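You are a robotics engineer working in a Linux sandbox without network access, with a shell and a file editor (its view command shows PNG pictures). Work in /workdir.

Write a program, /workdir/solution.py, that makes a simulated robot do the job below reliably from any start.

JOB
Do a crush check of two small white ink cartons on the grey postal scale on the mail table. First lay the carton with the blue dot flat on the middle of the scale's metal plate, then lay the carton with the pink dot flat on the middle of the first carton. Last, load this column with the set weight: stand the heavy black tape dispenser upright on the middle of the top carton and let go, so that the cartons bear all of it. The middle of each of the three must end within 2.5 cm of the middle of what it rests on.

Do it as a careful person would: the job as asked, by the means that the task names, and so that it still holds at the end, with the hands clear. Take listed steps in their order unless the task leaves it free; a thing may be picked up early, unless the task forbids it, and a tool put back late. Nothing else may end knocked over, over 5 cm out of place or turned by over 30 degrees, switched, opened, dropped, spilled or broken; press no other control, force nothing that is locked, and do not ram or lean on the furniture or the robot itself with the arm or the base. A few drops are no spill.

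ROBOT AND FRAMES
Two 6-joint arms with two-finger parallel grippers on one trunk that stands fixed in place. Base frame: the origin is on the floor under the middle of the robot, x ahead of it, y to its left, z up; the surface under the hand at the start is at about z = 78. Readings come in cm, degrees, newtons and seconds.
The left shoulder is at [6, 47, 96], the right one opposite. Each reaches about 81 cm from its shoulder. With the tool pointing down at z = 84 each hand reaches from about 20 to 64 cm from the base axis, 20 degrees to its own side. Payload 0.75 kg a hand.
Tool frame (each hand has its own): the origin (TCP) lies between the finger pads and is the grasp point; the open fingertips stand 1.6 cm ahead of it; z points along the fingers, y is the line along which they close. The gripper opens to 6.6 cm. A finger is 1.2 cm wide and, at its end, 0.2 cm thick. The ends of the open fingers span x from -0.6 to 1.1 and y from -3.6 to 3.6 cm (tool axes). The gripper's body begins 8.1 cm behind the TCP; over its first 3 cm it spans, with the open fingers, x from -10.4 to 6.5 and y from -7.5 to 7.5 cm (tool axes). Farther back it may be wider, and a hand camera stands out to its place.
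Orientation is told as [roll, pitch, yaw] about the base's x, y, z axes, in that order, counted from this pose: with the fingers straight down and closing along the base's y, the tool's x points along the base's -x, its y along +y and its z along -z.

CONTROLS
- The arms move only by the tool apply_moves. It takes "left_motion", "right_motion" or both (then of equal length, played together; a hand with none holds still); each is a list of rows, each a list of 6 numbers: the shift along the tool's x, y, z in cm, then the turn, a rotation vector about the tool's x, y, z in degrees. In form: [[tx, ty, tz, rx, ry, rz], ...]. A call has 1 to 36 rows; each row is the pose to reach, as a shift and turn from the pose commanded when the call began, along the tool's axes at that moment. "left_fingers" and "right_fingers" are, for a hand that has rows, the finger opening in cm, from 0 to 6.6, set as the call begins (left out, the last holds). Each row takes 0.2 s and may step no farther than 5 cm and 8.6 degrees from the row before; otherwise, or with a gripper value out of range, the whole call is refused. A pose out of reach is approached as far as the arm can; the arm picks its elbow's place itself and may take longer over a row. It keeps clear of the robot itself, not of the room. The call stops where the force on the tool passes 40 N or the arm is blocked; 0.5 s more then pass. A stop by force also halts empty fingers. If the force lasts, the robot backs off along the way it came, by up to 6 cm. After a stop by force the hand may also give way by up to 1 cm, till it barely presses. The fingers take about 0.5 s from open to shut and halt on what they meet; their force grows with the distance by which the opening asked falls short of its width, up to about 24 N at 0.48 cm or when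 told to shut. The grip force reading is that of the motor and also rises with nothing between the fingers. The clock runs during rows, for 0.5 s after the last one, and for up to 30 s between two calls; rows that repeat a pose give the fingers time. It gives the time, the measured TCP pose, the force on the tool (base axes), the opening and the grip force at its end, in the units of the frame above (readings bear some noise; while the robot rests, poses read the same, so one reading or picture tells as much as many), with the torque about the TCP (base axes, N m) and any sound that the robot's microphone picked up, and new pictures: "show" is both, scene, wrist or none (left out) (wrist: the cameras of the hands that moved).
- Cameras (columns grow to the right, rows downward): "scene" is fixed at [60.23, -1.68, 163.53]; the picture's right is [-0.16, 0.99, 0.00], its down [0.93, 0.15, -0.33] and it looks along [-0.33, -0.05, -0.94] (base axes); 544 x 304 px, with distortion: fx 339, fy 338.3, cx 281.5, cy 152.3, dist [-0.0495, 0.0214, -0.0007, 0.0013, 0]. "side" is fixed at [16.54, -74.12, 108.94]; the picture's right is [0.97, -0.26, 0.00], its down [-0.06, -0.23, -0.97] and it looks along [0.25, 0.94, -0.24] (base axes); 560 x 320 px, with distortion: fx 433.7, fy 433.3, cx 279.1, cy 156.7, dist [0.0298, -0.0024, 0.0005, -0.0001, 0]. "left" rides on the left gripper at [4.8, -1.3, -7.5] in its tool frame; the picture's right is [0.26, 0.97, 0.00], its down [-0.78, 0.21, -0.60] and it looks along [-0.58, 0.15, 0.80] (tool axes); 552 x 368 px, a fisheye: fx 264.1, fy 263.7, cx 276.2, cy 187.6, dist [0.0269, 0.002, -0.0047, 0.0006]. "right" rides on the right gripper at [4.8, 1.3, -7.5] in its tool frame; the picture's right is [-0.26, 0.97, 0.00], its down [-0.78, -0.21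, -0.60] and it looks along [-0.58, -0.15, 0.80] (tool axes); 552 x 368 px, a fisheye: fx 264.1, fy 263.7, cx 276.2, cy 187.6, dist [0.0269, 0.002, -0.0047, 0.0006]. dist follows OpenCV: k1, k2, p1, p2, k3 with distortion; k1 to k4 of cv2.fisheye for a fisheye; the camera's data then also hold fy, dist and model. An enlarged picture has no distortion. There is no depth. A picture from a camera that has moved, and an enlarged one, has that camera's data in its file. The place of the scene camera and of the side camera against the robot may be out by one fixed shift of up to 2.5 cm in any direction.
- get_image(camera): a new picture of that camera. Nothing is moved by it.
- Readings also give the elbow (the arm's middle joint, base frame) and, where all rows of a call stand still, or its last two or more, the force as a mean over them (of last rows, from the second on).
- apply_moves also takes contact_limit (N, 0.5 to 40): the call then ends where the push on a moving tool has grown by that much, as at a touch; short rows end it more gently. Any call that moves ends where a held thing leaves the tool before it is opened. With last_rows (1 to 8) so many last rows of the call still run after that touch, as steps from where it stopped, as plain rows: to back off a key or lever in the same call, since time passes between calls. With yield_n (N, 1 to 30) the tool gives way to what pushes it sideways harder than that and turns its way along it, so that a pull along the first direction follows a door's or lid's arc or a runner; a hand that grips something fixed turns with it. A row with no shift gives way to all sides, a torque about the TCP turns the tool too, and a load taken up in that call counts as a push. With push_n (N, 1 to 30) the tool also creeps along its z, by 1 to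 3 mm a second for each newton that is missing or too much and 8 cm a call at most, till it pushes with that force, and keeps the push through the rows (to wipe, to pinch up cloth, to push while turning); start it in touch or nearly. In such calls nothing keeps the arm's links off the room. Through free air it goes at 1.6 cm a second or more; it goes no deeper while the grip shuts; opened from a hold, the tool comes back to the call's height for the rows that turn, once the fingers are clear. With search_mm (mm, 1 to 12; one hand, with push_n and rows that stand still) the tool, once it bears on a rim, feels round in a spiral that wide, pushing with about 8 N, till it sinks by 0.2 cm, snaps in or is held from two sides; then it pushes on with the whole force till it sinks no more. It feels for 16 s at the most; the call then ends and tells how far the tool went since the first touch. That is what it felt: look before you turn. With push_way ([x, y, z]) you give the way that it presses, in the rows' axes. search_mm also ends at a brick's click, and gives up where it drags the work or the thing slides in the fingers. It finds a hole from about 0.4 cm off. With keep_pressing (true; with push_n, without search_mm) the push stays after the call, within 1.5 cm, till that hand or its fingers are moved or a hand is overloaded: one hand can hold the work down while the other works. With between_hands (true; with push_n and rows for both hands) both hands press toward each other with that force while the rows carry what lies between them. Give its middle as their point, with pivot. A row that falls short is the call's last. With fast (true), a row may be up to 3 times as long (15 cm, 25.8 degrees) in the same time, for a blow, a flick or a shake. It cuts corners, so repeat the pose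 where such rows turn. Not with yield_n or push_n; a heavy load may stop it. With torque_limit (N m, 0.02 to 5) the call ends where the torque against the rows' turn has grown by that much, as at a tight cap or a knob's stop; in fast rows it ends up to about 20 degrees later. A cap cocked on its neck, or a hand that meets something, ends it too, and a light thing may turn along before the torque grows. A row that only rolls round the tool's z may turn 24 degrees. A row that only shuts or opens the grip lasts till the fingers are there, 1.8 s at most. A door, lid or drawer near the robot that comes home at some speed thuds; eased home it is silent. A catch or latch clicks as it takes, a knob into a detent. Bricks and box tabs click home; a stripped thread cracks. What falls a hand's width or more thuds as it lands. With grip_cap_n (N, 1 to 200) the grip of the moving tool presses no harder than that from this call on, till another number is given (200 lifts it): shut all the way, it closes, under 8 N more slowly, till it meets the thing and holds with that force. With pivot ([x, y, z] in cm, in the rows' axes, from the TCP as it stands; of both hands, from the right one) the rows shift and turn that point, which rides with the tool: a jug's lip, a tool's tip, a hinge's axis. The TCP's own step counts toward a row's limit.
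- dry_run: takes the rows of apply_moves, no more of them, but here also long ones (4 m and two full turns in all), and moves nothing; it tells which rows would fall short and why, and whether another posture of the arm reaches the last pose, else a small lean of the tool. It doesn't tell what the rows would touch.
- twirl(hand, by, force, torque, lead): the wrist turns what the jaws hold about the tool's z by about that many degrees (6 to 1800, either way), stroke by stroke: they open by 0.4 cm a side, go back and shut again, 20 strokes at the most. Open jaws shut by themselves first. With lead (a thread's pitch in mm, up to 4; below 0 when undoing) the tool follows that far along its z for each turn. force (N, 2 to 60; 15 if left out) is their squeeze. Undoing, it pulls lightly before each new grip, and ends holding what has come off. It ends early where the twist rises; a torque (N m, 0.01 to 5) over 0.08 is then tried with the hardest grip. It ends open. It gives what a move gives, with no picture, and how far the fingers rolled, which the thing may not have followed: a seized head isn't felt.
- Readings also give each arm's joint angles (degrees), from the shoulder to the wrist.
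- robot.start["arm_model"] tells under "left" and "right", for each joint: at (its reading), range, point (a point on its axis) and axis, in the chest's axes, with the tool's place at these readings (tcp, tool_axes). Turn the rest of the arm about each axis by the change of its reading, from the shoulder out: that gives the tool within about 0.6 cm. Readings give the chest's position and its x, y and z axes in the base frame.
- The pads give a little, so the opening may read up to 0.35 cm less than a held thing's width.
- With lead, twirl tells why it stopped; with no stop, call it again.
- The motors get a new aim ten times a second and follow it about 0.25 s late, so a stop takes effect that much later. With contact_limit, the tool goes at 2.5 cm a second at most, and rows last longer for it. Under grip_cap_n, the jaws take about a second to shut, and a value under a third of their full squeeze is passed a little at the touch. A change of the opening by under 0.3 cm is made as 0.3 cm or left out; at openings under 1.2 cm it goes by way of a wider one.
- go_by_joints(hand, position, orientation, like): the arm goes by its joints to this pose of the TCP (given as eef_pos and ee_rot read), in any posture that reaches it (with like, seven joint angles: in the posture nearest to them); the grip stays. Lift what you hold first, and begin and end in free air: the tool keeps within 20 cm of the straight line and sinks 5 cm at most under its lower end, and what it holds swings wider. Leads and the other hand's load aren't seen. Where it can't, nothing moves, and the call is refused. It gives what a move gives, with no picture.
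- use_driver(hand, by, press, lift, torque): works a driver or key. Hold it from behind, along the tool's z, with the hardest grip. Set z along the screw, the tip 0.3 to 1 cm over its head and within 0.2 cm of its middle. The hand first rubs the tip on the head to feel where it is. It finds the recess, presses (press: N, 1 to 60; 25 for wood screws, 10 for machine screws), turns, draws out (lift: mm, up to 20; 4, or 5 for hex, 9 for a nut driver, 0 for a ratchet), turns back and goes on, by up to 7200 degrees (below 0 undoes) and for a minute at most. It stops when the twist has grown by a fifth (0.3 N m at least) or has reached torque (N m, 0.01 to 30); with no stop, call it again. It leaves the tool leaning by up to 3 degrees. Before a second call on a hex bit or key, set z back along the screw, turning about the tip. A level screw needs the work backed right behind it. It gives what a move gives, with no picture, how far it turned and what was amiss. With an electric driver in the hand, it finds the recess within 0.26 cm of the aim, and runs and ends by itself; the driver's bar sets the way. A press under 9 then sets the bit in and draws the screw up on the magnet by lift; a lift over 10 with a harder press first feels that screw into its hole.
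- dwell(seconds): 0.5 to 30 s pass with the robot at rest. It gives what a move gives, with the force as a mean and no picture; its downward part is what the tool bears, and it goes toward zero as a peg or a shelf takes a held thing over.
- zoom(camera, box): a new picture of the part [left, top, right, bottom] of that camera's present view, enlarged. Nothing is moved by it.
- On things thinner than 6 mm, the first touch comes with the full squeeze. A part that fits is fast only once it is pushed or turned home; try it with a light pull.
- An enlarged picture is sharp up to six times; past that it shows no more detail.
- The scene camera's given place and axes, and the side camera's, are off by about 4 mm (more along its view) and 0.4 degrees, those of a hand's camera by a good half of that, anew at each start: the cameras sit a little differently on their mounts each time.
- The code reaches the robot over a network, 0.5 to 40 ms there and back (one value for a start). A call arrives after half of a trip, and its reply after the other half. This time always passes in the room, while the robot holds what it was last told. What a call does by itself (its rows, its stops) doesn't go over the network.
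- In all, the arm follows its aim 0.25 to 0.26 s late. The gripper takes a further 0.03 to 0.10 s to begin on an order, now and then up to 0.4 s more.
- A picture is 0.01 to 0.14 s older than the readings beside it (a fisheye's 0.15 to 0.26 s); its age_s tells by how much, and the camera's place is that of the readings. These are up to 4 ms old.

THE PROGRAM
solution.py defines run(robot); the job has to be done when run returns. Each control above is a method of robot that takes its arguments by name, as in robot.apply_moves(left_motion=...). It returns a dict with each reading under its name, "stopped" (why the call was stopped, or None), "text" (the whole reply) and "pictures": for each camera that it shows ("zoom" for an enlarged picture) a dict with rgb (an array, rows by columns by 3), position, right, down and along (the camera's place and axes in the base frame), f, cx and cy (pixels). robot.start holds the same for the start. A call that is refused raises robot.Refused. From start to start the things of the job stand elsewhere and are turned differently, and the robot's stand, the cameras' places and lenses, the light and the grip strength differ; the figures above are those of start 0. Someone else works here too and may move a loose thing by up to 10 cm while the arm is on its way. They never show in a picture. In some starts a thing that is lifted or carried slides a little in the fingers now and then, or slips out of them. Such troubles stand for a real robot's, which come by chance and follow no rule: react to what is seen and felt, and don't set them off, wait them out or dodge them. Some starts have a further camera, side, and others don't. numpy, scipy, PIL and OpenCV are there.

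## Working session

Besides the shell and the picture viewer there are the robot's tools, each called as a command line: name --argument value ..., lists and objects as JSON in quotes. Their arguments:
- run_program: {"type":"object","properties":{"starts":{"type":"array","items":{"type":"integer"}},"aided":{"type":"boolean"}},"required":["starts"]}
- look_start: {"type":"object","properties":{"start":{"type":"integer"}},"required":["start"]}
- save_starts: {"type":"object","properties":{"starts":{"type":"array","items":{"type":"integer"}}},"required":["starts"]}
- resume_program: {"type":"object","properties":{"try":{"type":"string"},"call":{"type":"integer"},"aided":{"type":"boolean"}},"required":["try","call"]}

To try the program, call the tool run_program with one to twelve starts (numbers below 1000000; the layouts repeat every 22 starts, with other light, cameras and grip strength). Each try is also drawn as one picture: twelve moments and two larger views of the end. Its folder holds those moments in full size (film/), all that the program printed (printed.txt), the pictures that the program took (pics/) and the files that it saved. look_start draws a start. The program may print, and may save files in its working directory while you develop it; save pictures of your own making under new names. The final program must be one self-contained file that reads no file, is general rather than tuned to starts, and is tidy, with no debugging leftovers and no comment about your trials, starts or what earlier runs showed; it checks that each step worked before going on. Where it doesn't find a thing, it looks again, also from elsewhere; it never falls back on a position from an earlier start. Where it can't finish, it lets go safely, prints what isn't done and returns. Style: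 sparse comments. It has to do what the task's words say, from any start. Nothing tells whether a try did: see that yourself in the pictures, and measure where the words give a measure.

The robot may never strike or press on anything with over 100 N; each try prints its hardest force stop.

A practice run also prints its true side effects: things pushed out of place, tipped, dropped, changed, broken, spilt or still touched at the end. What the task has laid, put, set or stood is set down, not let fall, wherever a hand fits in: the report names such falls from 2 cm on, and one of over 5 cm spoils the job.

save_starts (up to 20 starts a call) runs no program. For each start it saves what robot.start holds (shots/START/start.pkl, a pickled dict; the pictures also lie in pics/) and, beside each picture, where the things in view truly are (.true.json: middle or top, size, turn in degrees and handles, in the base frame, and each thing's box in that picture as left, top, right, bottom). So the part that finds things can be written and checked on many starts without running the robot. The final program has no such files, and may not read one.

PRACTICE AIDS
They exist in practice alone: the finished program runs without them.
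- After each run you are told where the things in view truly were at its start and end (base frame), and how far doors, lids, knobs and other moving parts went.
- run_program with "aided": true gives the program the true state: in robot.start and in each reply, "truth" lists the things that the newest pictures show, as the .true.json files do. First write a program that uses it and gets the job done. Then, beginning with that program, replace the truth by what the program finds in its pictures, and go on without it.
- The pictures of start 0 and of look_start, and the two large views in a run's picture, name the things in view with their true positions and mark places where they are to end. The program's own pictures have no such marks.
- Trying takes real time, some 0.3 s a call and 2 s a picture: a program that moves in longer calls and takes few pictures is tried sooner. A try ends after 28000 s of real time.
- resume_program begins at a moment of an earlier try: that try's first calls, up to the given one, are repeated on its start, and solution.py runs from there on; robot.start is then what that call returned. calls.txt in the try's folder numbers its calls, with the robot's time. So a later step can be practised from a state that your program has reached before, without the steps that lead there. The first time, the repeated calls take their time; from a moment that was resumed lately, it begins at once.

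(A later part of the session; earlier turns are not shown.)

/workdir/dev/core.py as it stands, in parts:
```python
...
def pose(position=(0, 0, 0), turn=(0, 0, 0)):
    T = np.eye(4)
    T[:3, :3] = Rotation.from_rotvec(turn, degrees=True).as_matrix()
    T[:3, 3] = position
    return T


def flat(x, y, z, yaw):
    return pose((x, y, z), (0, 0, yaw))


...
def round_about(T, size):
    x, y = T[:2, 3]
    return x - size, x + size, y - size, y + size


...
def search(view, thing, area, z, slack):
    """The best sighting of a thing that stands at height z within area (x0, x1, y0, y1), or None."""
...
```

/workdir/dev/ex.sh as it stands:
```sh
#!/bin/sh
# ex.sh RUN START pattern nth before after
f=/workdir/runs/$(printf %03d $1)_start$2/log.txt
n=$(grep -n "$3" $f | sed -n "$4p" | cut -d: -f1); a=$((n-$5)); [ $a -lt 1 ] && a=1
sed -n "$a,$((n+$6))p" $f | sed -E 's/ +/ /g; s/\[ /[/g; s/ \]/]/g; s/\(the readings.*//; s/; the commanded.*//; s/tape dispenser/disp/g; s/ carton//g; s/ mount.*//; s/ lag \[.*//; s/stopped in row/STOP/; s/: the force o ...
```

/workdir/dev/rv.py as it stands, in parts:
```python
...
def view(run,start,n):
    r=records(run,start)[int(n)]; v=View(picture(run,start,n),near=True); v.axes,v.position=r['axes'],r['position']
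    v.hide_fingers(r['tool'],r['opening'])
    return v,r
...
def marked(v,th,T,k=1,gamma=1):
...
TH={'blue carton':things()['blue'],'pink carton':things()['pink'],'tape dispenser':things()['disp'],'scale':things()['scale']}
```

```bash
cd /workdir; cat src/a_geom.py src/b_view.py src/c_things.py
```

```text
"""Crush check: stack two ink cartons on the postal scale and load them with the tape dispenser.

Lengths are in cm, angles in degrees, poses are 4x4 matrices. The frame of a thing has its
origin under its middle, x along its length and z up.
"""
import copy
from contextlib import suppress
from itertools import product

import cv2
import numpy as np
from scipy.spatial.transform import Rotation

TABLE = 78.0
UP = np.array([0.0, 0.0, 1.0])
TOOL_DOWN = np.diag([-1.0, 1.0, -1.0, 1.0])
TIP = np.array([0.35, 0.0, 1.55])


# ---------------------------------------------------------------- geometry

def pose(position=(0, 0, 0), turn=(0, 0, 0)):
    T = np.eye(4)
    T[:3, :3] = Rotation.from_rotvec(turn, degrees=True).as_matrix()
    T[:3, 3] = position
    return T


def flat(x, y, z, yaw):
    return pose((x, y, z), (0, 0, yaw))


def fingers_at(x, y, z, heading, pitch):
    """The tool pose with its fingertips at a point, leaning forward along the heading."""
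    return flat(x, y, z, heading) @ pose(turn=(0, -pitch, 0)) @ TOOL_DOWN @ pose(-TIP)


def pitch_of(tool):
    return np.degrees(np.arcsin(-tool[2, 0]))


def leaning(tool, pitch):
    return fingers_at(*apply(tool, TIP), yaw_of(tool @ TOOL_DOWN), pitch)


def raised(T, height):
    return pose((0, 0, height)) @ T


def inv(T):
    return np.linalg.inv(T)


def apply(T, points):
    return np.asarray(points, float) @ T[:3, :3].T + T[:3, 3]


def unit(v):
    return v / (np.linalg.norm(v, axis=-1, keepdims=True) + 1e-12)


def turn_of(R):
    return Rotation.from_matrix(R[:3, :3]).as_rotvec(degrees=True)


def yaw_of(T):
    return np.degrees(np.arctan2(T[1, 0], T[0, 0]))


def tilt_of(T):
    return np.degrees(np.arccos(np.clip(T[2, 2], -1, 1)))


def levelled(T, z=None):
    return flat(T[0, 3], T[1, 3], T[2, 3] if z is None else z, yaw_of(T))


def apart(A, B):
    return np.linalg.norm(A[:2, 3] - B[:2, 3])


def level_shift(A, B):
    """The shift that brings B under or over A."""
    return pose((A - B)[:3, 3] * (1, 1, 0))


def nudged(T, step):
    """T shifted by step[:3] and turned about its own origin by step[3:], in base axes."""
    N = pose(turn=step[3:]) @ T
    N[:3, 3] = T[:3, 3] + step[:3]
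    return N


def difference(A, B):
    """The step for which nudged(B, step) is A."""
    return np.r_[A[:3, 3] - B[:3, 3], turn_of(A[:3, :3] @ B[:3, :3].T)]


def between(A, B, shares):
    step = difference(B, A)
    return [nudged(A, step * share) for share in shares]


def wrapped(angle, period=360):
    return (angle + period / 2) % period - period / 2


def round_about(T, size):
    x, y = T[:2, 3]
    return x - size, x + size, y - size, y + size


def box_points(low, high, spacing=1.3):
    axes = [np.linspace(a, b, int((b - a) / spacing) + 2) for a, b in zip(low, high)]
    grid = np.stack(np.meshgrid(*axes), -1).reshape(-1, 3)
    return grid[box_distance(grid, low, high) > -1e-6]


def box_distance(points, low, high):
    d = np.maximum(np.asarray(low) - points, points - np.asarray(high))
    return np.linalg.norm(np.maximum(d, 0), axis=-1) + np.minimum(d.max(-1), 0)


def along(corners, spacing):
    """Evenly spaced points of a polyline, and its tangents there."""
    corners = np.asarray(corners, float)
    points, tangents = [], []
    for a, b in zip(corners[:-1], corners[1:]):
        n = max(1, round(np.linalg.norm(b - a) / spacing))
        points.append(a + (b - a) * ((np.arange(n) + 0.5) / n)[:, None])
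        tangents.append(np.tile(unit(b - a), (n, 1)))
    return np.vstack(points), np.vstack(tangents)


def rectangle(x0, x1, y0, y1, z):
    return [(x0, y0, z), (x1, y0, z), (x1, y1, z), (x0, y1, z), (x0, y0, z)]


# ---------------------------------------------------------------- pictures

class View:
    """A picture with its camera; `near` for that of a hand. White is taken from the light parts unless given."""

    def __init__(self, picture, near=False, white=None):
        self.near = near
        self.rgb = np.asarray(picture["rgb"], np.float32)
        u, _, v = np.linalg.svd(np.array([picture[k] for k in ("right", "down", "along")], float).T)
        self.axes, self.position = u @ v, np.array(picture["position"], float)
        self.focal = np.array([picture["f"], picture.get("fy", picture["f"])])
        self.centre = np.array([picture["cx"], picture["cy"]])
        self.fisheye = picture.get("model") == "fisheye"
        self.dist = np.array(picture.get("dist", np.zeros(5)), float)
        self.open = np.zeros(self.rgb.shape[:2], np.uint8)
        self.open[3:-3, 3:-3] = 1
        if self.fisheye:
            v, u = np.indices(self.open.shape)
            self.open[np.hypot(u - self.centre[0], v - self.centre[1]) > 1.07 * self.focal[0]] = 0
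        self.past_fingers, self.to_tool, self.opening = np.ones_like(self.open), np.eye(4), 0.0
        if white is None:
            grey = self.rgb.mean(-1)
            light = self.rgb[(grey > np.percentile(grey, 70)) & (self.rgb.max(-1) < 254)]
            white = np.median(light, 0) if len(light) > 500 else np.ones(3)
        self.white = white
        self.rgb = self.rgb * (white.mean() / white).astype(np.float32)

    def project(self, points):
        x, y, z = np.moveaxis((np.asarray(points, float) - self.position) @ self.axes, -1, 0)
        if self.fisheye:
            r = np.hypot(x, y) + 1e-9
            t = np.minimum(np.arctan2(r, z), 1.5)
            gain = t * np.polyval(np.r_[self.dist[3::-1], 1], t * t) / r
            return np.stack([x * gain, y * gain], -1) * self.focal + self.centre
        z = np.maximum(z, 0.1)
        x, y = np.clip(x / z, -3, 3), np.clip(y / z, -3, 3)
        k1, k2, p1, p2, k3 = self.dist
        r2 = x * x + y * y
        gain = 1 + r2 * (k1 + r2 * (k2 + r2 * k3))
        return np.stack([x * gain + 2 * p1 * x * y + p2 * (r2 + 2 * x * x),
                         y * gain + 2 * p2 * x * y + p1 * (r2 + 2 * y * y)], -1) * self.focal + self.centre

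    def colours(self, pixels):
        return cv2.remap(self.rgb, pixels.astype(np.float32), None, cv2.INTER_LINEAR, borderMode=cv2.BORDER_REPLICATE)

    def shows(self, pixels, points=None):
        """Whether the pixels are in view. The fingers hide none of the given points that lie between them."""
        u, v = np.moveaxis(np.rint(pixels).astype(int), -1, 0)
        at = np.clip(v, 0, self.open.shape[0] - 1), np.clip(u, 0, self.open.shape[1] - 1)
        past = self.past_fingers[at] > 0
        if points is not None:
            past |= abs(apply(self.to_tool, points)[..., 1]) < self.opening / 2 - 0.5
        return past & (self.open[at] > 0)

    def sample(self, points):
        """The median colour at those of the points that are in view."""
        pixels = self.project(points)
        pixels = pixels[self.shows(pixels, points)]
        return np.median(self.colours(pixels[None])[0], 0) if len(pixels) else np.zeros(3)

    def hide(self, mask, corners):
        """Clear the part of a mask that a convex body covers."""
        corners = np.asarray(corners, float)
        t = np.linspace(0, 1, 5)[:, None, None, None]
        pixels = self.project((corners[:, None] * t + corners[None] * (1 - t)).reshape(-1, 3))
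        hull = cv2.convexHull(np.rint(pixels).astype(np.int32))
        cv2.fillConvexPoly(mask, hull, 0)
        cv2.polylines(mask, [hull], True, 0, 8)

    def hide_fingers(self, tool, opening):
        self.to_tool, self.opening = inv(tool), opening
        for side in (-1, 1):
            root = [(x, side * (opening / 2 + 0.5), -7) for x in (-2.5, 2.5)]
            self.hide(self.past_fingers, apply(tool, finger_points(side, opening, (0, 5.7)) + root))

    def without(self, bodies):
        view = copy.copy(self)
        view.open = self.open.copy()
        for corners in bodies:
            view.hide(view.open, corners)
        return view

    def move(self, T):
        self.axes, self.position = T[:3, :3] @ self.axes, apply(T, self.position)
        self.to_tool = self.to_tool @ inv(T)

    def box_round(self, points, margin=12):
        pixels = self.project(points)
        size = self.open.shape[::-1]
        box = np.clip([pixels.min(0) - margin, pixels.max(0) + margin], 0, size).astype(int)
        return box.ravel().tolist() if (box[1] - box[0]).min() > 20 else None

    def pixels_per_cm(self, point):
        return self.focal[0] / np.linalg.norm(point - self.position)


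# ---------------------------------------------------------------- the things

ANY = (0.0, 0.0, 0.0)
DARKER = (-1 / 3, -1 / 3, -1 / 3)
LIGHTER = (1 / 3, 1 / 3, 1 / 3)
YELLOWER = (0.5, 0.5, -1.0)


class Edges:
    """Points on edges of a thing; `inner` is the colour that the inner side has more of."""

    def __init__(self, name, points, tangents, outward, inner, weight=1.0):
        self.name, self.points, self.tangents, self.outward = name, points, tangents, outward
        self.inner, self.weight = inner, weight

    def only(self, keep):
        return Edges(self.name, self.points[keep], self.tangents[keep], self.outward[keep], self.inner, self.weight)


def painted(name, corners, spacing, inner, weight=1.0):
    """The border of a patch on a top face, given anticlockwise."""
    points, tangents = along(corners, spacing)
    return Edges(name, points, tangents, np.cross(tangents, UP), inner, weight)


class Thing:
    """A known shape. `pose` is where it was last seen; `lost` tells that it has to be looked for.

    Its edges may be out by `blur` pixels. A sighting counts from the quality `sure` on.
    A thing to be carried has `holds` (the tool's pose on it, with a cost), the height `lip`
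    that the fingertips pass, and the reach that the arm should have to `spare` with it.
    """
    sure, certain, blur = 0.55, 0.85, 1.0
    reaches = (0.9, 0.7, 0.5, 0.35, 0.25, 0.15, 0.15)
    mark_at = 0.0

    def __init__(self, name):
        self.name, self.pose, self.lost, self.fell = name, None, True, False

    def tint(self, view, T):
        """From 0 to 1: whether the picture has the thing's colours at this pose."""
        return 1.0

    def clear(self, points, eye):
        """Whether the lines of sight through the points miss the thing."""
        steps = np.sinh(np.linspace(-3, 3, 31))
        return self.distance(points[:, None] + unit(points - eye)[:, None] * steps[:, None]).min(1) > 0

    def outline(self, name, lines, radius, eye, inner, weight=1.0, knobs=()):
        """The parts of rounded edges and corners (knobs) that stand against the background."""
        points, tangents = (np.vstack(part) for part in zip(*(along(line, 0.5) for line in lines)))
        across = np.abs((unit(points - eye) * tangents).sum(1)) < 0.85
        points, side = points[across], unit(np.cross(tangents, points - eye))[across]
        points, outward = np.vstack([points, points]), np.vstack([side, -side])
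        for knob in knobs:
            a = np.arange(12)[:, None] * np.pi / 6
            u = unit(np.cross(knob - eye, (0.3, 0.9, 0.1)))
            outward = np.vstack([outward, u * np.cos(a) + np.cross(unit(knob - eye), u) * np.sin(a)])
            points = np.vstack([points, np.tile(knob, (12, 1))])
        points = points + radius * outward
        edges = Edges(name, points, np.cross(outward, unit(points - eye)), outward, inner, weight)
        return edges.only(self.clear(points + 0.08 * outward, eye))

    def hull(self, spacing=99):
        x, y, z = self.size
        return box_points((-x / 2, -y / 2, 0), (x / 2, y / 2, z), spacing)

    def top(self):
        return self.pose @ pose((0, 0, self.size[2]))

    def surroundings(self, size):
        """The area round its mark."""
        return round_about(self.pose @ pose((self.mark_at, 0, 0)), size)

    def under(self, point):
        return (abs(apply(inv(self.pose), point)[:2]) < np.array(self.size[:2]) / 2).all()


class Dot:
    """The coloured dot of a carton by itself."""
    reaches, blur = (1.0, 0.6, 0.3), 1.0

    def __init__(self, colour):
        a = np.linspace(0, 2 * np.pi, 49)
        self.colour = np.float32(colour)
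        inner = 0.7 * np.maximum(self.colour, 0) - (0, 1, 0)
        self.circle = painted("mark", np.c_[1.8 * np.cos(a), 1.8 * np.sin(a), np.full(49, 2.4)], 1, inner)

    def edges(self, eye):
        return [self.circle]

    def tint(self, view, T):
        inside, outside = (view.sample(apply(T, self.circle.points * (k, k, 1))) for k in (0.65, 1.35))
        return np.clip(np.log((inside + 20) / (outside + 20)) @ self.colour / 0.03, 0, 1)


class Carton(Thing):
    size = (9.0, 6.0, 2.4)
    mark_height = 2.4
    lip, look_height, spare, heavy = 2.4, 3.0, 2.5, False
    holds = [(fingers_at(x, 0, z, heading, pitch), 0.25 * abs(x) + (z - 0.6) + ((pitch - 18) / 20) ** 2)
             for x, z, heading, pitch in product((0, -1, -2, 1, 2), (0.6, 1.0), (0, 180), (10, 20, 28, 35))]

    def __init__(self, name, colour):
        super().__init__(name)
        self.dot = Dot(colour)
        self.tint = self.dot.tint

    def distance(self, points):
        return box_distance(points, (-4.5, -3, 0), (4.5, 3, 2.4))

    def edges(self, eye):
        foot = [rectangle(-4.5, 4.5, -3, 3, 0)]
        return [self.dot.circle,
                painted("rim", rectangle(-4.5, 4.5, -3, 3, 2.4), 0.35, ANY),
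                self.outline("foot", foot, 0, eye, ANY, 0.2)]

    def likeness(self, plan):
        """How much each place of a plan view looks like the thing, and how it would be turned."""
        light = np.log(plan.rgb + 20)
        disc = plan.mean(light, lambda x, y: np.hypot(x, y) < 1.45)
        ring = [plan.mean(light, lambda x, y: (abs(np.hypot(x, y) - 2.45) < 0.3) & (np.cos(np.arctan2(y, x) - a) > 0.8))
                for a in np.arange(6) * np.pi / 3]
        darker = np.sort((ring - disc)[..., 1], 0)
        tinted = np.sort((disc - ring) @ self.dot.colour, 0)
        even = darker[1] - 0.5 * (darker[-2] - darker[1])
        return np.sqrt(np.clip(even, 0, 0.5) * np.clip(tinted[1], 0, 0.5)), np.zeros_like(even)

    def guesses(self, view, mark, slack):
        """Poses to try, given the likely pose of the thing's mark."""
        dot = fit(view, self.dot, mark, mark, (3, 3, slack[2], 0.1, 0.1, 0.1))
        first = 0 if self.pose is None else yaw_of(self.pose)
        return [flat(*dot.pose[:3, 3], first + turn) for turn in range(0, 180, 20) if dot.mark > 0.4]


class Tape:
    """The yellow tape of the dispenser by itself."""
    reaches, blur = (2.5, 1.8, 1.2, 0.8, 0.5), 1.0

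    def __init__(self, dispenser):
        self.edges, self.tint = dispenser.tape_edges, dispenser.tint


class Dispenser(Thing):
    size = (15.0, 5.8, 7.2)
    sure, certain, blur = 0.56, 0.8, 2.0
    mark_height = 6.5
    lip, look_height, spare, heavy = 4.3, 7.3, 5.5, True
    # From the cutter's end, a leaning hand has the cutter right in front of its camera.
    holds = [(fingers_at(x, 0, z, heading, pitch), 1.2 * abs(x - 0.4) + 0.8 * (z - 0.7) + (0.15 if heading else 0.02) * abs(pitch - 12))
             for x, z, heading, pitch in product((0.4, -0.4, 1.2), (0.7, 1.3, 2.0), (0, 180), (4, 12, 20, 28, 35))]
    half, rounding = 2.88, 0.5
    wall = np.array([(-7.0, 0.5), (-7.0, 2.26), (-6.5, 3.07), (-5.2, 3.86), (-4.0, 4.56), (-3.2, 4.71),
                     (-2.4, 4.41), (-1.4, 3.96), (-0.3, 3.43), (1.0, 3.08), (2.3, 2.92), (3.7, 2.82),
                     (5.0, 3.3), (5.75, 4.3), (6.15, 5.25), (7.0, 5.25), (7.0, 0.5)])
    roll = (-2.75, 3.89, 3.33)
    tape_end = (6.6, 5.8)
    tape_half = 0.99

    def distance(self, points):
        x, y, z = np.moveaxis(points, -1, 0)
        top = self.wall[1:-1]
        slope = np.interp(x, (top[1:, 0] + top[:-1, 0]) / 2, np.diff(top[:, 1]) / np.diff(top[:, 0]))
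        above = (z - np.interp(x, *top.T)) / np.hypot(1, slope)
        r = self.rounding
        d = np.stack([abs(x) - self.wall[-1, 0], abs(y) - self.half + r, np.maximum(above, self.wall[0, 1] - z)], -1)
        body = np.linalg.norm(np.maximum(d, 0), axis=-1) + np.minimum(d.max(-1), 0) - r
        from_hub = np.hypot(x - self.roll[0], z - self.roll[1])
        roll = np.maximum(from_hub - self.roll[2], abs(y) - self.tape_half)
        hub = np.maximum(from_hub - 1.5, abs(y) - 2.3)
        return np.minimum(body, np.minimum(roll, hub))

    def tape(self, y, eye):
        """Those points along the tape, from the cutter back over the roll, that face the eye; and their tangents."""
        (cx, cz, r), (ex, ez) = self.roll, self.tape_end
        a = np.linspace(np.arctan2(ez - cz, ex - cx) + np.arccos(r / np.hypot(ex - cx, ez - cz)), 3.0, 14)
        path = np.vstack([[ex, ez], np.c_[cx + r * np.cos(a), cz + r * np.sin(a)]])
        spacing = np.clip(0.03 * (np.hypot(eye[0] - cx, eye[2] - cz) - r), 0.08, 0.35)
        points, tangents = along(np.insert(path, 1, y, axis=1), spacing)
        facing = (np.cross(tangents, (0, 1, 0)) * unit(points - eye)).sum(1) > 0.2
        return points[facing], tangents[facing]

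    def edges(self, eye):
        side = self.half - self.rounding
        loop = np.vstack([self.wall, self.wall[:1]])
        lines = [np.insert(loop, 1, y, axis=1) for y in (-side, side)]
        lines += [[(x, -side, z), (x, side, z)] for x, z in self.wall[[0, -1]]]
        knobs = [np.array([x, y, z]) for x, z in self.wall[[0, 1, 2, -3, -2, -1]] for y in (-side, side)]
        return [self.outline("rim", lines, self.rounding, eye, DARKER, 0.7, knobs)] + self.tape_edges(eye)

    def tape_edges(self, eye):
        (cx, cz, r), (ex, ez), h = self.roll, self.tape_end, self.tape_half
        edges = []
        for s in (-1, 1):
            points, tangents = self.tape(s * h, eye)
            sight = unit(points - eye)
            beside = points[:, [0, 2]] + sight[:, [0, 2]] * (0.3 / np.maximum(abs(sight[:, 1:2]), 0.1))
            on_roll = (s * sight[:, 1] < 0.02) & (np.hypot(*(beside - (cx, cz)).T) < r + 0.7)
            edges.append(Edges("mark", points, tangents, np.tile((0.0, s, 0.0), (len(points), 1)), YELLOWER).only(~on_roll))
        across = np.linspace(-0.8 * h, 0.8 * h, 6)[:, None] * (0, 1, 0)
        toward, spread = np.arctan2(eye[2] - cz, eye[0] - cx), np.arccos(min(1.0, r / np.hypot(eye[0] - cx, eye[2] - cz)))
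        back, front = (np.array([np.cos(a), 0.0, np.sin(a)]) for a in (toward + spread, toward - spread))
        ends = [((cx, 0, cz) + r * back, back)] if back[0] < -0.3 else []
        ends += [((cx, 0, cz) + r * front, front)] if front[0] < 0.15 else [((ex, 0, ez), (1.0, 0.0, 0.0))]
        return edges + [Edges("end", point + across, np.tile((0.0, 1.0, 0.0), (6, 1)), np.tile(outward, (6, 1)), YELLOWER)
                        for point, outward in ends]

    def tint(self, view, T):
        eye = apply(inv(T), view.position)
        if self.distance(eye) < 4:
            return 1.0
        tape = view.sample(apply(T, self.tape(0, eye)[0]))
        wall = view.sample(apply(T, np.vstack([np.insert(self.wall[1:-3], 1, y, axis=1) for y in (-2.4, 2.4)])))
        return np.clip((tape - wall) @ YELLOWER / (tape.mean() + 60) / 0.1, 0, 1) * (wall.mean() < tape.mean())

    def likeness(self, plan):
        yellow = plan.rgb @ np.float32(YELLOWER)
        grey = plan.rgb.mean(-1)

        def score(yaw):
            def part(image, x0, x1, y0, y1):
                return plan.mean(image, lambda x, y: (x > x0) & (x < x1) & (y > y0) & (y < y1), yaw)
            strip = np.minimum(part(yellow, -5, 0, -0.7, 0.7), part(yellow, 0, 5, -0.7, 0.7))
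            light = part(grey, -5, 5, -0.7, 0.7)
            flanks = [(-5, 5, -2.3, -1.3), (-5, 5, 1.3, 2.3)]
            beside = np.maximum(*(part(yellow, *f) for f in flanks))
            dark = np.minimum(*(part(grey, *f) for f in flanks))
            return (strip - beside) / (light + 60) * np.clip(3 * (1 - dark / (light + 1)), 0, 1)

        return plan.best_turn(score, np.arange(0, 180, 9))

    def guesses(self, view, mark, slack):
        for s, half in product((0, 2.5, -2.5), (0, 180)):
            T = mark @ flat(0, 0, 0, half) @ pose((s, 0, 0))
            yield fit(view, Tape(self), T, T, (5, 5, 0.1, 0.1, 0.1, 20)).pose


class Scale(Thing):
    """Its origin lies under the middle of the plate, with the panel toward -x."""
    size = (18.0, 20.0, 4.4)
    sure, certain = 0.65, 0.75
    reaches = (2.2, 1.8, 1.5, 1.2) + Thing.reaches
    mark_at, mark_height = -12.2, 3.1
    display = (-13.45, -10.95, -3.2, 3.2)

    def distance(self, points):
        body = box_distance(points, (-14.3, -9.3, 0.7), (8.3, 9.3, 2.3)) - 0.7
        buttons = box_distance(points, (-13.7, -9, 2), (-10.7, 9, 4))
        return np.min([body, buttons, box_distance(points, (-9, -10, 3.9), (9, 10, 4.4))], 0)

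    def edges(self, eye):
        lines = [rectangle(-14.3, 8.3, -9.3, 9.3, z) for z in (0.7, 2.3)]
        return [painted("mark", rectangle(*self.display, self.mark_height), 0.4, LIGHTER),
                painted("rim", rectangle(-9, 9, -10, 10, 4.4), 0.8, ANY),
                self.outline("foot", lines, 0.7, eye, DARKER, 0.3)]

    def likeness(self, plan):
        grey = np.log(plan.rgb.mean(-1) + 15)

        def score(yaw):
            def part(x0, x1, y0, y1):
                return plan.mean(grey, lambda x, y: (x > x0) & (x < x1) & (y > y0) & (y < y1), yaw)
            lit = np.minimum(part(-1, 1, -2.9, 0), part(-1, 1, 0, 2.9))
            panel = np.max([part(-2.3, -1.5, -3, 3), part(1.5, 2.3, -3, 3),
                            part(-1.2, 1.2, -4.5, -3.5), part(-1.2, 1.2, 3.5, 4.5)], 0)
            return lit - panel

        return plan.best_turn(score, np.arange(0, 180, 9))

    def guesses(self, view, mark, slack):
        return [mark @ flat(0, 0, 0, half + turn) @ pose((-self.mark_at, 0, 0)) for turn in (0, -6, 6, -12, 12) for half in (0, 180)]
```

```bash
cd /workdir; cat src/d_find.py; cat dev/wrap.py; cat ex.sh; cat dev/ed.py; cat dev/rv.py; ls; ls runs 2>/dev/null | tail -5
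```

```text
# ---------------------------------------------------------------- finding things

class Plan:
    """A view resampled on a level plane, as seen from straight above."""
    cell = 0.25

    def __init__(self, view, z, area):
        self.xs, self.ys = np.arange(area[0], area[1], self.cell), np.arange(area[2], area[3], self.cell)
        x, y = np.meshgrid(self.xs, self.ys, indexing="ij")
        pixels = view.project(np.stack([x, y, np.full_like(x, z)], -1))
        self.rgb, self.seen = view.colours(pixels), view.shows(pixels)

    def mean(self, image, inside, yaw=0.0):
        x, y = np.mgrid[-24:25, -24:25] * self.cell
        c, s = np.cos(np.radians(yaw)), np.sin(np.radians(yaw))
        kernel = inside(c * x + s * y, c * y - s * x).astype(np.float32)
        return cv2.filter2D(image, -1, kernel / kernel.sum())

    @staticmethod
    def best_turn(score, yaws):
        scores = np.array([score(yaw) for yaw in yaws])
        return scores.max(0), yaws[scores.argmax(0)]

    def peaks(self, score, count, least):
        score = np.where(self.seen, score, -1).astype(np.float32)
        for _ in range(count):
            i, j = np.unravel_index(score.argmax(), score.shape)
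            if score[i, j] < least:
                return
            yield i, j
            cv2.circle(score, (int(j), int(i)), int(4 / self.cell), -1, -1)


class Trace:
    """The edges of a thing at a pose, with the picture's contrast across them."""

    def __init__(self, view, thing, T, reach):
        groups = thing.edges(apply(inv(T), view.position))

        def joined(value):
            return np.concatenate([value(g) for g in groups])

        points = joined(lambda g: g.points)
        pixels = view.project(apply(T, points))
        ahead = view.project(apply(T, points + 0.05 * joined(lambda g: g.tangents))) - pixels
        out = view.project(apply(T, points + 0.05 * joined(lambda g: g.outward))) - pixels
        ahead = unit(ahead)
        normals = ahead[:, ::-1] * (1, -1)
        normals *= np.sign((normals * out).sum(1))[:, None]
        # Edges that are nearer than the thing's origin are searched in wider steps.
        nearness = np.linalg.norm(T[:3, 3] - view.position) / np.linalg.norm(apply(T, points) - view.position, axis=1)
        normals *= np.maximum(1, nearness / 1.2)[:, None] ** 1.5
        keep = view.shows(pixels, apply(T, points))
        self.all_names = joined(lambda g: np.full(len(g.points), g.name))
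        self.names, self.points, self.pixels, self.normals = (a[keep] for a in (self.all_names, points, pixels, normals))
        self.weights = joined(lambda g: np.full(len(g.points), g.weight))[keep]
        if not keep.any():
            return
        inner = joined(lambda g: np.tile(g.inner, (len(g.points), 1)))[keep]
        self.offsets = np.arange(-np.ceil(reach) - 1, np.ceil(reach) + 1.1, 0.5)
        across = self.pixels[:, None] + self.normals[:, None] * self.offsets[:, None]
        colours = np.mean([view.colours(across + k * ahead[keep][:, None]) for k in (-2, -1, 0, 1, 2)], 0)
        step = colours[:, :-4] - colours[:, 4:]
        self.offsets = self.offsets[2:-2]
        signed = (step * inner[:, None]).sum(-1)
        contrast = np.where(inner.any(1)[:, None], signed, np.linalg.norm(step, axis=-1) / 1.7)
        self.contrast = contrast / (colours.mean((1, 2))[:, None] + 60) * view.shows(across[:, 2:-2], apply(T, self.points)[:, None])

    def nearest(self, reach):
        """Offset and contrast of the most likely edge across each point."""
        c = self.contrast
        peak = (c[:, 1:-1] >= c[:, :-2]) & (c[:, 1:-1] >= c[:, 2:])
        merit = np.sqrt(np.maximum(c[:, 1:-1], 0)) * peak * np.exp(-0.7 * (self.offsets[1:-1] / reach) ** 2)
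        rows, k = np.arange(len(c)), merit.argmax(1) + 1
        a, b, d = c[rows, k - 1], c[rows, k], c[rows, k + 1]
        fine = np.clip(0.25 * (d - a) / (2 * b - a - d + 1e-9), -0.5, 0.5)
        return self.offsets[k] + fine, b * (merit.max(1) > 0)


class Sighting:
    """A fitted pose, with the share of the thing's edges that the picture bears out."""

    def __init__(self, view, thing, T):
        self.pose = T
        close = max(thing.blur, 0.07 * view.pixels_per_cm(T[:3, 3]))
        trace = Trace(view, thing, T, 3 * close)
        self.quality = self.mark = self.rim = self.tint = self.shown = 0.0
        if len(trace.points) < 20:
            return
        offsets, contrast = trace.nearest(3 * close)
        good = (abs(offsets) < close) * np.clip(contrast / 0.02, 0, 1)
        self.mark, self.rim = (good[trace.names == n].sum() / max(12, (trace.names == n).sum()) for n in ("mark", "rim"))
        self.shown = len(trace.points) / len(trace.all_names)
        self.tint = thing.tint(view, T)
        ends = ((abs(offsets) < 2.5 * close) * np.clip(contrast / 0.02, 0, 1))[trace.names == "end"]
        self.quality = self.mark * self.rim * self.tint * (min(1.0, 0.4 + 0.75 * ends.mean()) if len(ends) else 1.0)


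def fit(view, thing, start, prior, slack):
    """Pull the pose onto the picture's edges. `slack` is how far each of its six values may leave the prior."""
    T = start
    for reach in thing.reaches:
        reach = max(2.0, reach * view.pixels_per_cm(T[:3, 3]))
        trace = Trace(view, thing, T, reach)
        if len(trace.points) < 20:
            break
        offsets, contrast = trace.nearest(reach)
        trust = trace.weights * np.clip(contrast / 0.05, 0, 1)
        moved = [view.project(apply(nudged(T, 0.01 * e), trace.points)) - trace.pixels for e in np.eye(6)]
        J = np.stack([(m * trace.normals).sum(1) / 0.01 for m in moved], 1) / np.square(trace.normals).sum(1)[:, None]
        hold = 1 / np.square(slack)
        step = np.zeros(6)
        for width in (0.6, 0.4, 0.3, 0.25):
            w = trust / (1 + ((offsets - J @ step) / (width * reach)) ** 2) ** 2 / max(1.0, reach / 3) ** 2
            step = np.linalg.solve((J.T * w) @ J + np.diag(hold), (J.T * w) @ offsets + hold * difference(prior, T))
        T = nudged(T, step)
    return Sighting(view, thing, T)


def best_fit(view, thing, guesses, slack, least_shown=0.0, z=None):
    """The best of the fits from several guesses, or None. With z, the thing is expected level at that height."""
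    best = None
    for guess in guesses:
        seen = fit(view, thing, guess, guess if z is None else levelled(guess, z), slack)
        if seen.shown > least_shown and (best is None or seen.quality > best.quality + 0.03):
            best = seen
            if best.quality > thing.certain:
                break
    return best


def near(T):
    return [pose(shift) @ T for shift in np.vstack([np.zeros(3), 0.5 * np.eye(3), -0.5 * np.eye(3)])]


def search(view, thing, area, z, slack):
    """The best sighting of a thing that stands at height z within area (x0, x1, y0, y1), or None."""
    plan = Plan(view, z + thing.mark_height, area)
    score, yaws = thing.likeness(plan)
    guesses = (guess for i, j in plan.peaks(score, 3, max(0.012, 0.3 * (score * plan.seen).max()))
               for guess in thing.guesses(view, flat(plan.xs[i], plan.ys[j], z, yaws[i, j]), slack))
    seen = best_fit(view, thing, guesses, slack, 0.45, z)
    if seen and 0.3 < seen.quality < thing.certain:
        return best_fit(view, thing, near(seen.pose), slack, 0.45, z)
    return seen


"""dev wrapper: logs what the core does, next to the truth where there is any"""
import sys,time,pickle,traceback,builtins
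import numpy as np, core
from core import *
from util import tpose
np.set_printoptions(precision=2,suppress=True,linewidth=200)
TN={'blue carton':'cyan ink box','pink carton':'magenta ink box','tape dispenser':'tape dispenser','scale':'postal scale pan'}
LOG=[None]; ST={'n':0,'truth':{}, 'depth':0,'t':0}
def log(*a): print(*a,file=LOG[0],flush=True)
def ps(T): return 'None' if T is None else f"({T[0,3]:.1f},{T[1,3]:.1f},{T[2,3]:.1f} y{yaw_of(T):.0f} t{tilt_of(T):.1f})"
def tr(name):
    t=ST['truth'].get(TN.get(name))
    if not t: return ''
    T=tpose(t); return f" TRUE({T[0,3]:.1f},{T[1,3]:.1f},{T[2,3]:.1f} y{yaw_of(T):.0f} t{t.get('tilt',0)})@{t['_n']}"
def hook(owner,name,after=None,before=None):
    f=getattr(owner,name)
    def g(*a,**k):
        if before: before(*a,**k)
        r=f(*a,**k)
        if after: after(r,*a,**k)
        return r
    setattr(owner,name,g)
def called(r,link,name,**k):
    ST['n']+=1; ST['t']=link.now['time']
    for t in r.get('truth',[]) or []: t['_n']=ST['n']; ST['truth'][t['name']]=t
    side='left' if 'left_motion' in k or k.get('hand')=='left' or k.get('camera')=='left' else 'right'
    if name in('zoom','get_image'): log(f"  #{ST['n']} {name} {k}"); return
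    n=link.now
    log(f"  #{ST['n']} {n['time']:.1f}s {side[0]} {len(k.get(side+'_motion',[]))}r {np.array(n[side+'_eef_pos'])} F{np.array(n[side+'_ft_force'])} o{n[side+'_opening']:.2f} d{REACH-[a for a in JOB[0].arms if a.side==side][0].spare(tool_pose(n[side+'_eef_pos'],n[side+'_ee_rot'])):.0f}",r['stopped'] or '', *[l for l in r['text'].split('\n') if 'sound' in l.lower() or 'hear' in l.lower() or 'as far' in l])
def searching(*a,**k): ST['depth']+=1
def searched(r,view,thing,area,z,*a,**k):
    ST['depth']-=1
    log(f"    search {thing.name} z{z:.1f}:",'None' if r is None else f"{ps(r.pose)} m{r.mark:.2f} r{r.rim:.2f} s{r.shown:.2f}",tr(thing.name))
def fitted(r,view,thing,*a,**k):
    if ST['depth']==0 and getattr(thing,'name','') in TN: log(f"    fit {thing.name}: {ps(r.pose)} m{r.mark:.2f} r{r.rim:.2f} s{r.shown:.2f}",tr(thing.name))
def bestfitted(r,view,thing,*a,**k):
    ST['depth']-=1
    if ST['depth']==0: log(f"    best {thing.name}:",'None' if r is None else f"{ps(r.pose)} m{r.mark:.2f} r{r.rim:.2f} t{r.tint:.1f} s{r.shown:.2f}",tr(thing.name))
def planned(m,job,*a):
    T=m.grip; tip=apply(T,TIP)
    log(f"plan {m.kind} {m.thing.name} {m.arm.side} x{tip[0]:.1f} z{tip[2]:.1f} p{np.degrees(np.arccos(-T[2,2])):.0f} h{yaw_of(T@TOOL_DOWN):.0f} c{m.cost:.1f} from {ps(m.thing.pose)} to {ps(m.goal)}")
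VIEWS=[]
def looked(v,arm,*a):
    VIEWS.append(dict(n=ST['n'],side=arm.side,tool=arm.tool,axes=v.axes,position=v.position,opening=arm.read('opening'),load=arm.load and arm.load.name,held=arm.held,truth=dict(ST['truth']),poses={t.name:t.pose for t in JOB[0].room.things}))
JOB=[None]
def install():
    hook(Link,'call',called); hook(core,'search',searched,searching); hook(core,'fit',fitted); hook(core,'best_fit',bestfitted,searching); hook(Job,'plan',planned); hook(Arm,'look',looked)
    hook(Job,'__init__',lambda r,job,*a: JOB.__setitem__(0,job))
    hook(Arm,'straighten',lambda r,arm,*a: log('    error',arm.side,arm.error[3:],'->',ps(r),'mount',arm.mount[:3,3],f'{arm.mount_quality:.2f}'))
    hook(Job,'measure_load',lambda r,arm,*a: log('    load',r,'moved',(arm.held-ST['held'])[:3,3],turn_of(arm.held@inv(ST['held']))),lambda arm,*a: ST.__setitem__('held',arm.held)); Job.measure_load=staticmethod(Job.measure_load)
    hook(Arm,'touch_down',lambda r,arm,target,*a: log('    touch',r,f'{arm.tool[2,3]-target[2,3]:.2f}','miss',arm.miss(target),'lag',arm.lag.round(1).tolist()))
    hook(Arm,'fingers',None,lambda arm,o,**k: log('  fingers',o))
    for n in ('survey','find_plate','approach','line_up','take','set_down','pull','recover','check_support','lift','put_aside','lower_and_let_go','finish'):
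        hook(Job,n,None,lambda *a,n=n,**k: log(n.upper()))
    core.print=lambda *a: (log('PRINT',*a),builtins.print(*a))
def run(robot):
    LOG[0]=open('log.txt','w'); ST.update(n=0,truth={},depth=0); VIEWS.clear()
    if not getattr(core,'_hooked',0): install(); core._hooked=1
    for t in robot.start.get('truth',[]) or []: t['_n']=0; ST['truth'][t['name']]=t
    t0=time.time()
    try: core.run(robot)
    except Exception: traceback.print_exc(limit=-3); log(traceback.format_exc())
    pickle.dump(VIEWS,open('views.pkl','wb'))
    log(f"real {time.time()-t0:.0f}s"); LOG[0].close()
C,B,D,A,P,J=('/workdir/src/'+n for n in('c_things.py','b_view.py','d_find.py','e_arm.py','f_plan.py','g_job.py'))
def sub(f,a,b,n=1):
    s=open(f).read(); assert s.count(a)>=1,(f,a); open(f,'w').write(s.replace(a,b) if n==0 else s.replace(a,b,n))
def between(f,a,b,new):
    s=open(f).read(); i=s.index(a); j=s.index(b,i) if b else len(s); open(f,'w').write(s[:i]+new+s[j:])
"""rebuild the views of a run: rv.view(run,start,call) -> View, record"""
from util import *
import re,os
def folder(run,start): return f'/workdir/runs/{int(run):03d}_start{start}'
def picture(run,start,n):
    F=folder(run,start); calls=[int(l.split()[0]) for l in open(F+'/calls.txt') if re.search('zoom|get_image',l)]
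    files=sorted((f for f in glob.glob(F+'/pics/*.png') if not f.split('/')[-1].startswith('000')),key=lambda f:int(f.split('/')[-1].split('_')[0]))
    f=dict(zip(calls,files))[int(n)]
    d=json.load(open(f[:-4]+'.json')); d['rgb']=cv2.imread(f)[:,:,::-1]
    return d
def records(run,start): return {r['n']:r for r in pickle.load(open(folder(run,start)+'/views.pkl','rb'))}
def view(run,start,n):
    r=records(run,start)[int(n)]; v=View(picture(run,start,n),near=True); v.axes,v.position=r['axes'],r['position']
    v.hide_fingers(r['tool'],r['opening'])
    return v,r
def bgr(v,k=1): return cv2.resize(np.clip(v.rgb[:,:,::-1],0,255).astype(np.uint8),None,fx=k,fy=k,interpolation=cv2.INTER_CUBIC)
def marked(v,th,T,k=1,gamma=1):
    im=bgr(v,k)
    if gamma!=1: im=(255*(im/255.)**gamma).astype(np.uint8)
    close=max(1.0,.07*v.pixels_per_cm(T[:3,3])); tr=Trace(v,th,T,3*close)
    if len(tr.points)<1: return im
    o,c=tr.nearest(3*close); good=(abs(o)<close)&(c>.01)
    for p,n,g in zip(tr.pixels,tr.names,good):
        cv2.circle(im,(int(((p[0]+.5)*k-.5)*16),int(((p[1]+.5)*k-.5)*16)),30 if g else 24,(0,255,0) if g else (0,0,255),-1,cv2.LINE_AA,4)
    return im
TH={'blue carton':things()['blue'],'pink carton':things()['pink'],'tape dispenser':things()['disp'],'scale':things()['scale']}
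dev
pics
runs
shots
solution.py
src
start0
025_start21
025_start5
025_start6
025_start7
025_start9cat: ex.sh: No such file or directory
```

```bash
cd /workdir/dev; cat ex.sh; grep -v '^  #' ../runs/025_start5/log.txt | head -70 | cut -c1-200
```

```text
#!/bin/sh
# ex.sh RUN START pattern nth before after
f=/workdir/runs/$(printf %03d $1)_start$2/log.txt
n=$(grep -n "$3" $f | sed -n "$4p" | cut -d: -f1); a=$((n-$5)); [ $a -lt 1 ] && a=1
sed -n "$a,$((n+$6))p" $f | sed -E 's/ +/ /g; s/\[ /[/g; s/ \]/]/g; s/\(the readings.*//; s/; the commanded.*//; s/tape dispenser/disp/g; s/ carton//g; s/ mount.*//; s/ lag \[.*//; s/stopped in row/STOP/; s/: the force on.*/ F/; s/\{.camera.: //; s/, .box.*//' | cut -c1-140
SURVEY
    search scale z78.0: (50.1,10.2,78.5 y-0 t0.4) m1.00 r0.99 s0.87  TRUE(51.0,12.0,78.0 y0 t0)@7
    search scale z78.0: (50.1,10.3,78.4 y-0 t0.6) m1.00 r0.96 s0.92  TRUE(51.0,12.0,78.0 y0 t0)@7
    search scale z78.0: (50.1,10.3,78.4 y-0 t0.9) m0.89 r0.96 s0.92  TRUE(51.0,12.0,78.0 y0 t0)@7
    search blue carton z78.0: (35.7,-5.0,78.2 y-0 t0.1) m1.00 r1.00 s1.00  TRUE(36.8,-3.2,78.0 y0 t0)@7
    search blue carton z78.0: (35.7,-5.0,78.3 y-0 t0.1) m1.00 r1.00 s1.00  TRUE(36.8,-3.2,78.0 y0 t0)@7
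    search blue carton z78.0: (35.8,-5.0,78.3 y-0 t0.1) m1.00 r1.00 s1.00  TRUE(36.8,-3.2,78.0 y0 t0)@7
    search pink carton z78.0: (54.5,-6.8,78.4 y-0 t0.0) m1.00 r1.00 s1.00  TRUE(55.4,-4.9,78.0 y0 t0)@7
    search pink carton z78.0: (54.5,-6.8,78.5 y-0 t0.1) m1.00 r1.00 s1.00  TRUE(55.4,-4.9,78.0 y0 t0)@7
    search pink carton z78.0: (54.5,-6.8,78.5 y-0 t0.1) m1.00 r1.00 s1.00  TRUE(55.4,-4.9,78.0 y0 t0)@7
    search tape dispenser z78.0: (42.1,-21.2,78.1 y-0 t0.3) m1.00 r0.66 s1.00  TRUE(43.2,-19.1,78.0 y0 t0)@7
    search tape dispenser z82.4: (45.8,22.0,82.4 y-19 t0.0) m0.46 r0.55 s0.67  TRUE(43.2,-19.1,78.0 y0 t0)@7
    search tape dispenser z80.4: (31.6,-2.4,80.3 y92 t0.0) m0.63 r0.24 s1.00  TRUE(43.2,-19.1,78.0 y0 t0)@7
    search tape dispenser z80.4: None  TRUE(43.2,-19.1,78.0 y0 t0)@7
    search tape dispenser z78.0: (42.1,-21.1,78.2 y-0 t0.2) m1.00 r0.68 s1.00  TRUE(43.2,-19.1,78.0 y0 t0)@7
    search tape dispenser z82.4: (46.9,23.1,82.9 y-0 t0.7) m0.71 r0.65 s0.67  TRUE(43.2,-19.1,78.0 y0 t0)@7
    search tape dispenser z80.4: (31.7,-0.9,80.4 y92 t0.0) m0.64 r0.28 s1.00  TRUE(43.2,-19.1,78.0 y0 t0)@7
    search tape dispenser z80.4: None  TRUE(43.2,-19.1,78.0 y0 t0)@7
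    search tape dispenser z78.0: (42.2,-21.3,77.9 y1 t0.1) m0.98 r0.62 s0.87  TRUE(43.2,-19.1,78.0 y0 t0)@7
    search tape dispenser z82.4: (48.8,23.1,82.9 y-0 t0.7) m0.70 r0.72 s0.54  TRUE(43.2,-19.1,78.0 y0 t0)@7
    search tape dispenser z80.4: (31.7,-0.8,80.4 y93 t0.0) m0.63 r0.25 s1.00  TRUE(43.2,-19.1,78.0 y0 t0)@7
    search tape dispenser z80.4: None  TRUE(43.2,-19.1,78.0 y0 t0)@7
FIND_PLATE
    search scale z78.0: (51.4,12.9,77.7 y-1 t2.7) m0.86 r0.97 s0.84  TRUE(51.0,12.0,78.0 y0 t0)@9
    error left [-2.64  0.21  0.59] -> (51.3,12.2,77.5 y-0 t0.0) mount [ 0.26 -0.1  -0.  ] 0.91
APPROACH
plan stack blue carton left x-1.0 z0.6 p20 h0 c0.3 from (36.8,-3.1,78.0 y-0 t0.0) to (51.3,12.2,81.9 y-38 t0.0)
    search blue carton z78.0: (37.4,-2.9,78.0 y-0 t1.2) m1.00 r1.00 s1.00  TRUE(36.8,-3.2,78.0 y0 t0)@11
    error left [-1.77  1.02  0.65] -> (37.3,-2.8,77.9 y-0 t0.0) mount [ 0.26 -0.1  -0.  ] 0.91
    fit scale: (51.9,12.6,77.7 y-1 t0.6) m0.00 r1.00 s0.54  TRUE(51.0,12.0,78.0 y0 t0)@11
    fit scale: (51.9,12.6,77.7 y-1 t0.7) m0.00 r1.00 s0.54  TRUE(51.0,12.0,78.0 y0 t0)@11
    fit scale: (51.9,12.6,77.7 y-1 t0.7) m0.00 r1.00 s0.54  TRUE(51.0,12.0,78.0 y0 t0)@11
    fit pink carton: (56.1,-4.5,77.8 y-0 t0.4) m0.98 r1.00 s1.00  TRUE(55.4,-4.9,78.0 y0 t0)@11
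    fit tape dispenser: (43.6,-18.7,78.0 y-0 t0.1) m0.00 r0.92 s0.19  TRUE(43.2,-19.1,78.0 y0 t0)@11
plan stack blue carton left x0.0 z0.6 p20 h0 c0.1 from (37.3,-2.8,77.9 y-0 t0.0) to (51.9,12.6,82.1 y-37 t0.0)
PRINT stack: blue carton, left hand
TAKE
LINE_UP
    best blue carton: (36.9,-2.6,77.6 y1 t0.7) m0.39 r0.64 t0.9 s0.99  TRUE(38.7,-10.1,78.0 y1 t0)@13
PRINT the blue carton has shifted
RECOVER
APPROACH
plan stack blue carton left x0.0 z0.6 p28 h0 c0.3 from (37.3,-2.8,77.9 y-0 t0.0) to (51.9,12.6,82.1 y-37 t0.0)
    search blue carton z78.0: (46.1,6.7,77.2 y91 t1.5) m0.80 r0.74 s0.60  TRUE(38.7,-10.1,78.0 y1 t0)@16
    search blue carton z80.2: (60.0,-12.0,81.1 y49 t1.3) m0.58 r0.66 s0.75  TRUE(38.7,-10.1,78.0 y1 t0)@16
    search blue carton z82.1: None  TRUE(38.7,-10.1,78.0 y1 t0)@16
    error left [-3.05  0.23  0.61] -> (46.2,6.5,77.2 y-89 t0.0) mount [ 0.26 -0.1  -0.  ] 0.91
    fit scale: (51.7,12.1,78.3 y1 t0.8) m0.00 r1.00 s0.42  TRUE(51.0,12.0,78.0 y0 t0)@16
    fit scale: (51.7,12.1,78.2 y1 t0.9) m0.00 r1.00 s0.41  TRUE(51.0,12.0,78.0 y0 t0)@16
    fit scale: (51.7,12.1,78.3 y1 t0.9) m0.00 r0.97 s0.42  TRUE(51.0,12.0,78.0 y0 t0)@16
    fit pink carton: (54.6,-4.7,78.3 y0 t0.2) m0.23 r0.79 s1.00  TRUE(55.4,-4.9,78.0 y0 t0)@16
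    search pink carton z77.8: (56.5,-4.7,78.6 y-0 t1.8) m0.96 r0.97 s1.00  TRUE(55.4,-4.9,78.0 y0 t0)@16
plan relay pink carton right x0.0 z0.6 p35 h0 c4.2 from (56.5,-4.7,78.6 y-0 t0.0) to (35.8,-7.4,78.0 y-30 t0.0)
    search pink carton z78.0: (55.3,-4.8,77.8 y-2 t1.6) m1.00 r0.77 s1.00  TRUE(55.4,-4.9,78.0 y0 t0)@19
    error right [-1.54 -0.55  1.62] -> (55.4,-4.9,77.9 y-0 t0.0) mount [ 0.21 -0.11 -0.38] 0.85
    fit scale: (51.7,11.8,78.2 y2 t0.1) m0.00 r0.42 s0.12  TRUE(51.0,12.0,78.0 y0 t0)@19
    fit scale: (52.3,11.9,78.2 y1 t0.1) m0.00 r0.42 s0.11  TRUE(51.0,12.0,78.0 y0 t0)@19
    fit scale: (51.7,11.8,78.2 y2 t0.1) m0.00 r0.50 s0.12  TRUE(51.0,12.0,78.0 y0 t0)@19
    fit tape dispenser: (42.8,-19.0,77.9 y1 t0.7) m1.00 r0.64 s0.47  TRUE(43.2,-19.1,78.0 y0 t0)@19
plan relay pink carton right x-1.0 z0.6 p28 h0 c3.6 from (55.4,-4.9,77.9 y-0 t0.0) to (33.8,-7.4,78.0 y-30 t0.0)
PRINT relay: pink carton, right hand
TAKE
LINE_UP
    best pink carton: (55.4,-4.9,78.0 y-0 t0.4) m1.00 r0.91 t1.0 s1.00  TRUE(55.4,-4.9,78.0 y0 t0)@21
    error right [-1.61 -0.15  1.73] -> (55.4,-4.9,77.9 y-0 t0.0) mount [ 0.18 -0.12 -0.38] 0.97
  fingers 0
LIFT
    best pink carton: (55.8,-4.7,79.1 y-1 t0.4) m1.00 r0.95 t1.0 s0.84  TRUE(55.7,-4.7,79.2 y-1 t0)@27
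    load True moved [-0.1   0.    0.11] [ 0.   -0.51  0.  ]
SET_DOWN
```

```bash
cd /workdir/dev; cat > /tmp/v1.py <<'E'
import sys; sys.path.insert(0,'/workdir/dev')
from rv import *
v,r=view(25,5,16)
th=TH['blue carton']
s=search(v,th,round_about(flat(37.3,-2.8,78,0),14),78,FROM_HAND)
print(s.pose[:3,3],s.mark,s.rim,s.tint,s.shown)
cv2.imwrite('/tmp/a.png',marked(v,th,s.pose,2))
E
python3 /tmp/v1.py; ./ex.sh 25 5 "TAKE" 1 0 16
```

```text
[46.09  6.75 77.23] 0.7986851718723212 0.7569356944869353 1.0 0.5975609756097561
TAKE
LINE_UP
 #12 35.0s l 16r [37.47 -2.64 82.95] F[1.5 -4.5 4.9] o6.59 d56 
 #13 zoom 'left'
 best blue: (36.9,-2.6,77.6 y1 t0.7) m0.39 r0.64 t0.9 s0.99 TRUE(38.7,-10.1,78.0 y1 t0)@13
PRINT the blue has shifted
RECOVER
 #14 38.0s l 11r [37.37 -2.39 87.42] F[-0.2 0.4 -8.5] o6.59 d57 
APPROACH
plan stack blue left x0.0 z0.6 p28 h0 c0.3 from (37.3,-2.8,77.9 y-0 t0.0) to (51.9,12.6,82.1 y-37 t0.0)
 #15 39.8s l 6r [30.99 -2.89 88.34] F[8.4 -23.9 -2.9] o6.59 d54 
 #16 get_image 'left'}
 search blue z78.0: (46.1,6.7,77.2 y91 t1.5) m0.80 r0.74 s0.60 TRUE(38.7,-10.1,78.0 y1 t0)@16
 search blue z80.2: (60.0,-12.0,81.1 y49 t1.3) m0.58 r0.66 s0.75 TRUE(38.7,-10.1,78.0 y1 t0)@16
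 search blue z82.1: None TRUE(38.7,-10.1,78.0 y1 t0)@16
 error left [-3.05 0.23 0.61] -> (46.2,6.5,77.2 y-89 t0.0)
 fit scale: (51.7,12.1,78.3 y1 t0.8) m0.00 r1.00 s0.42 TRUE(51.0,12.0,78.0 y0 t0)@16
```

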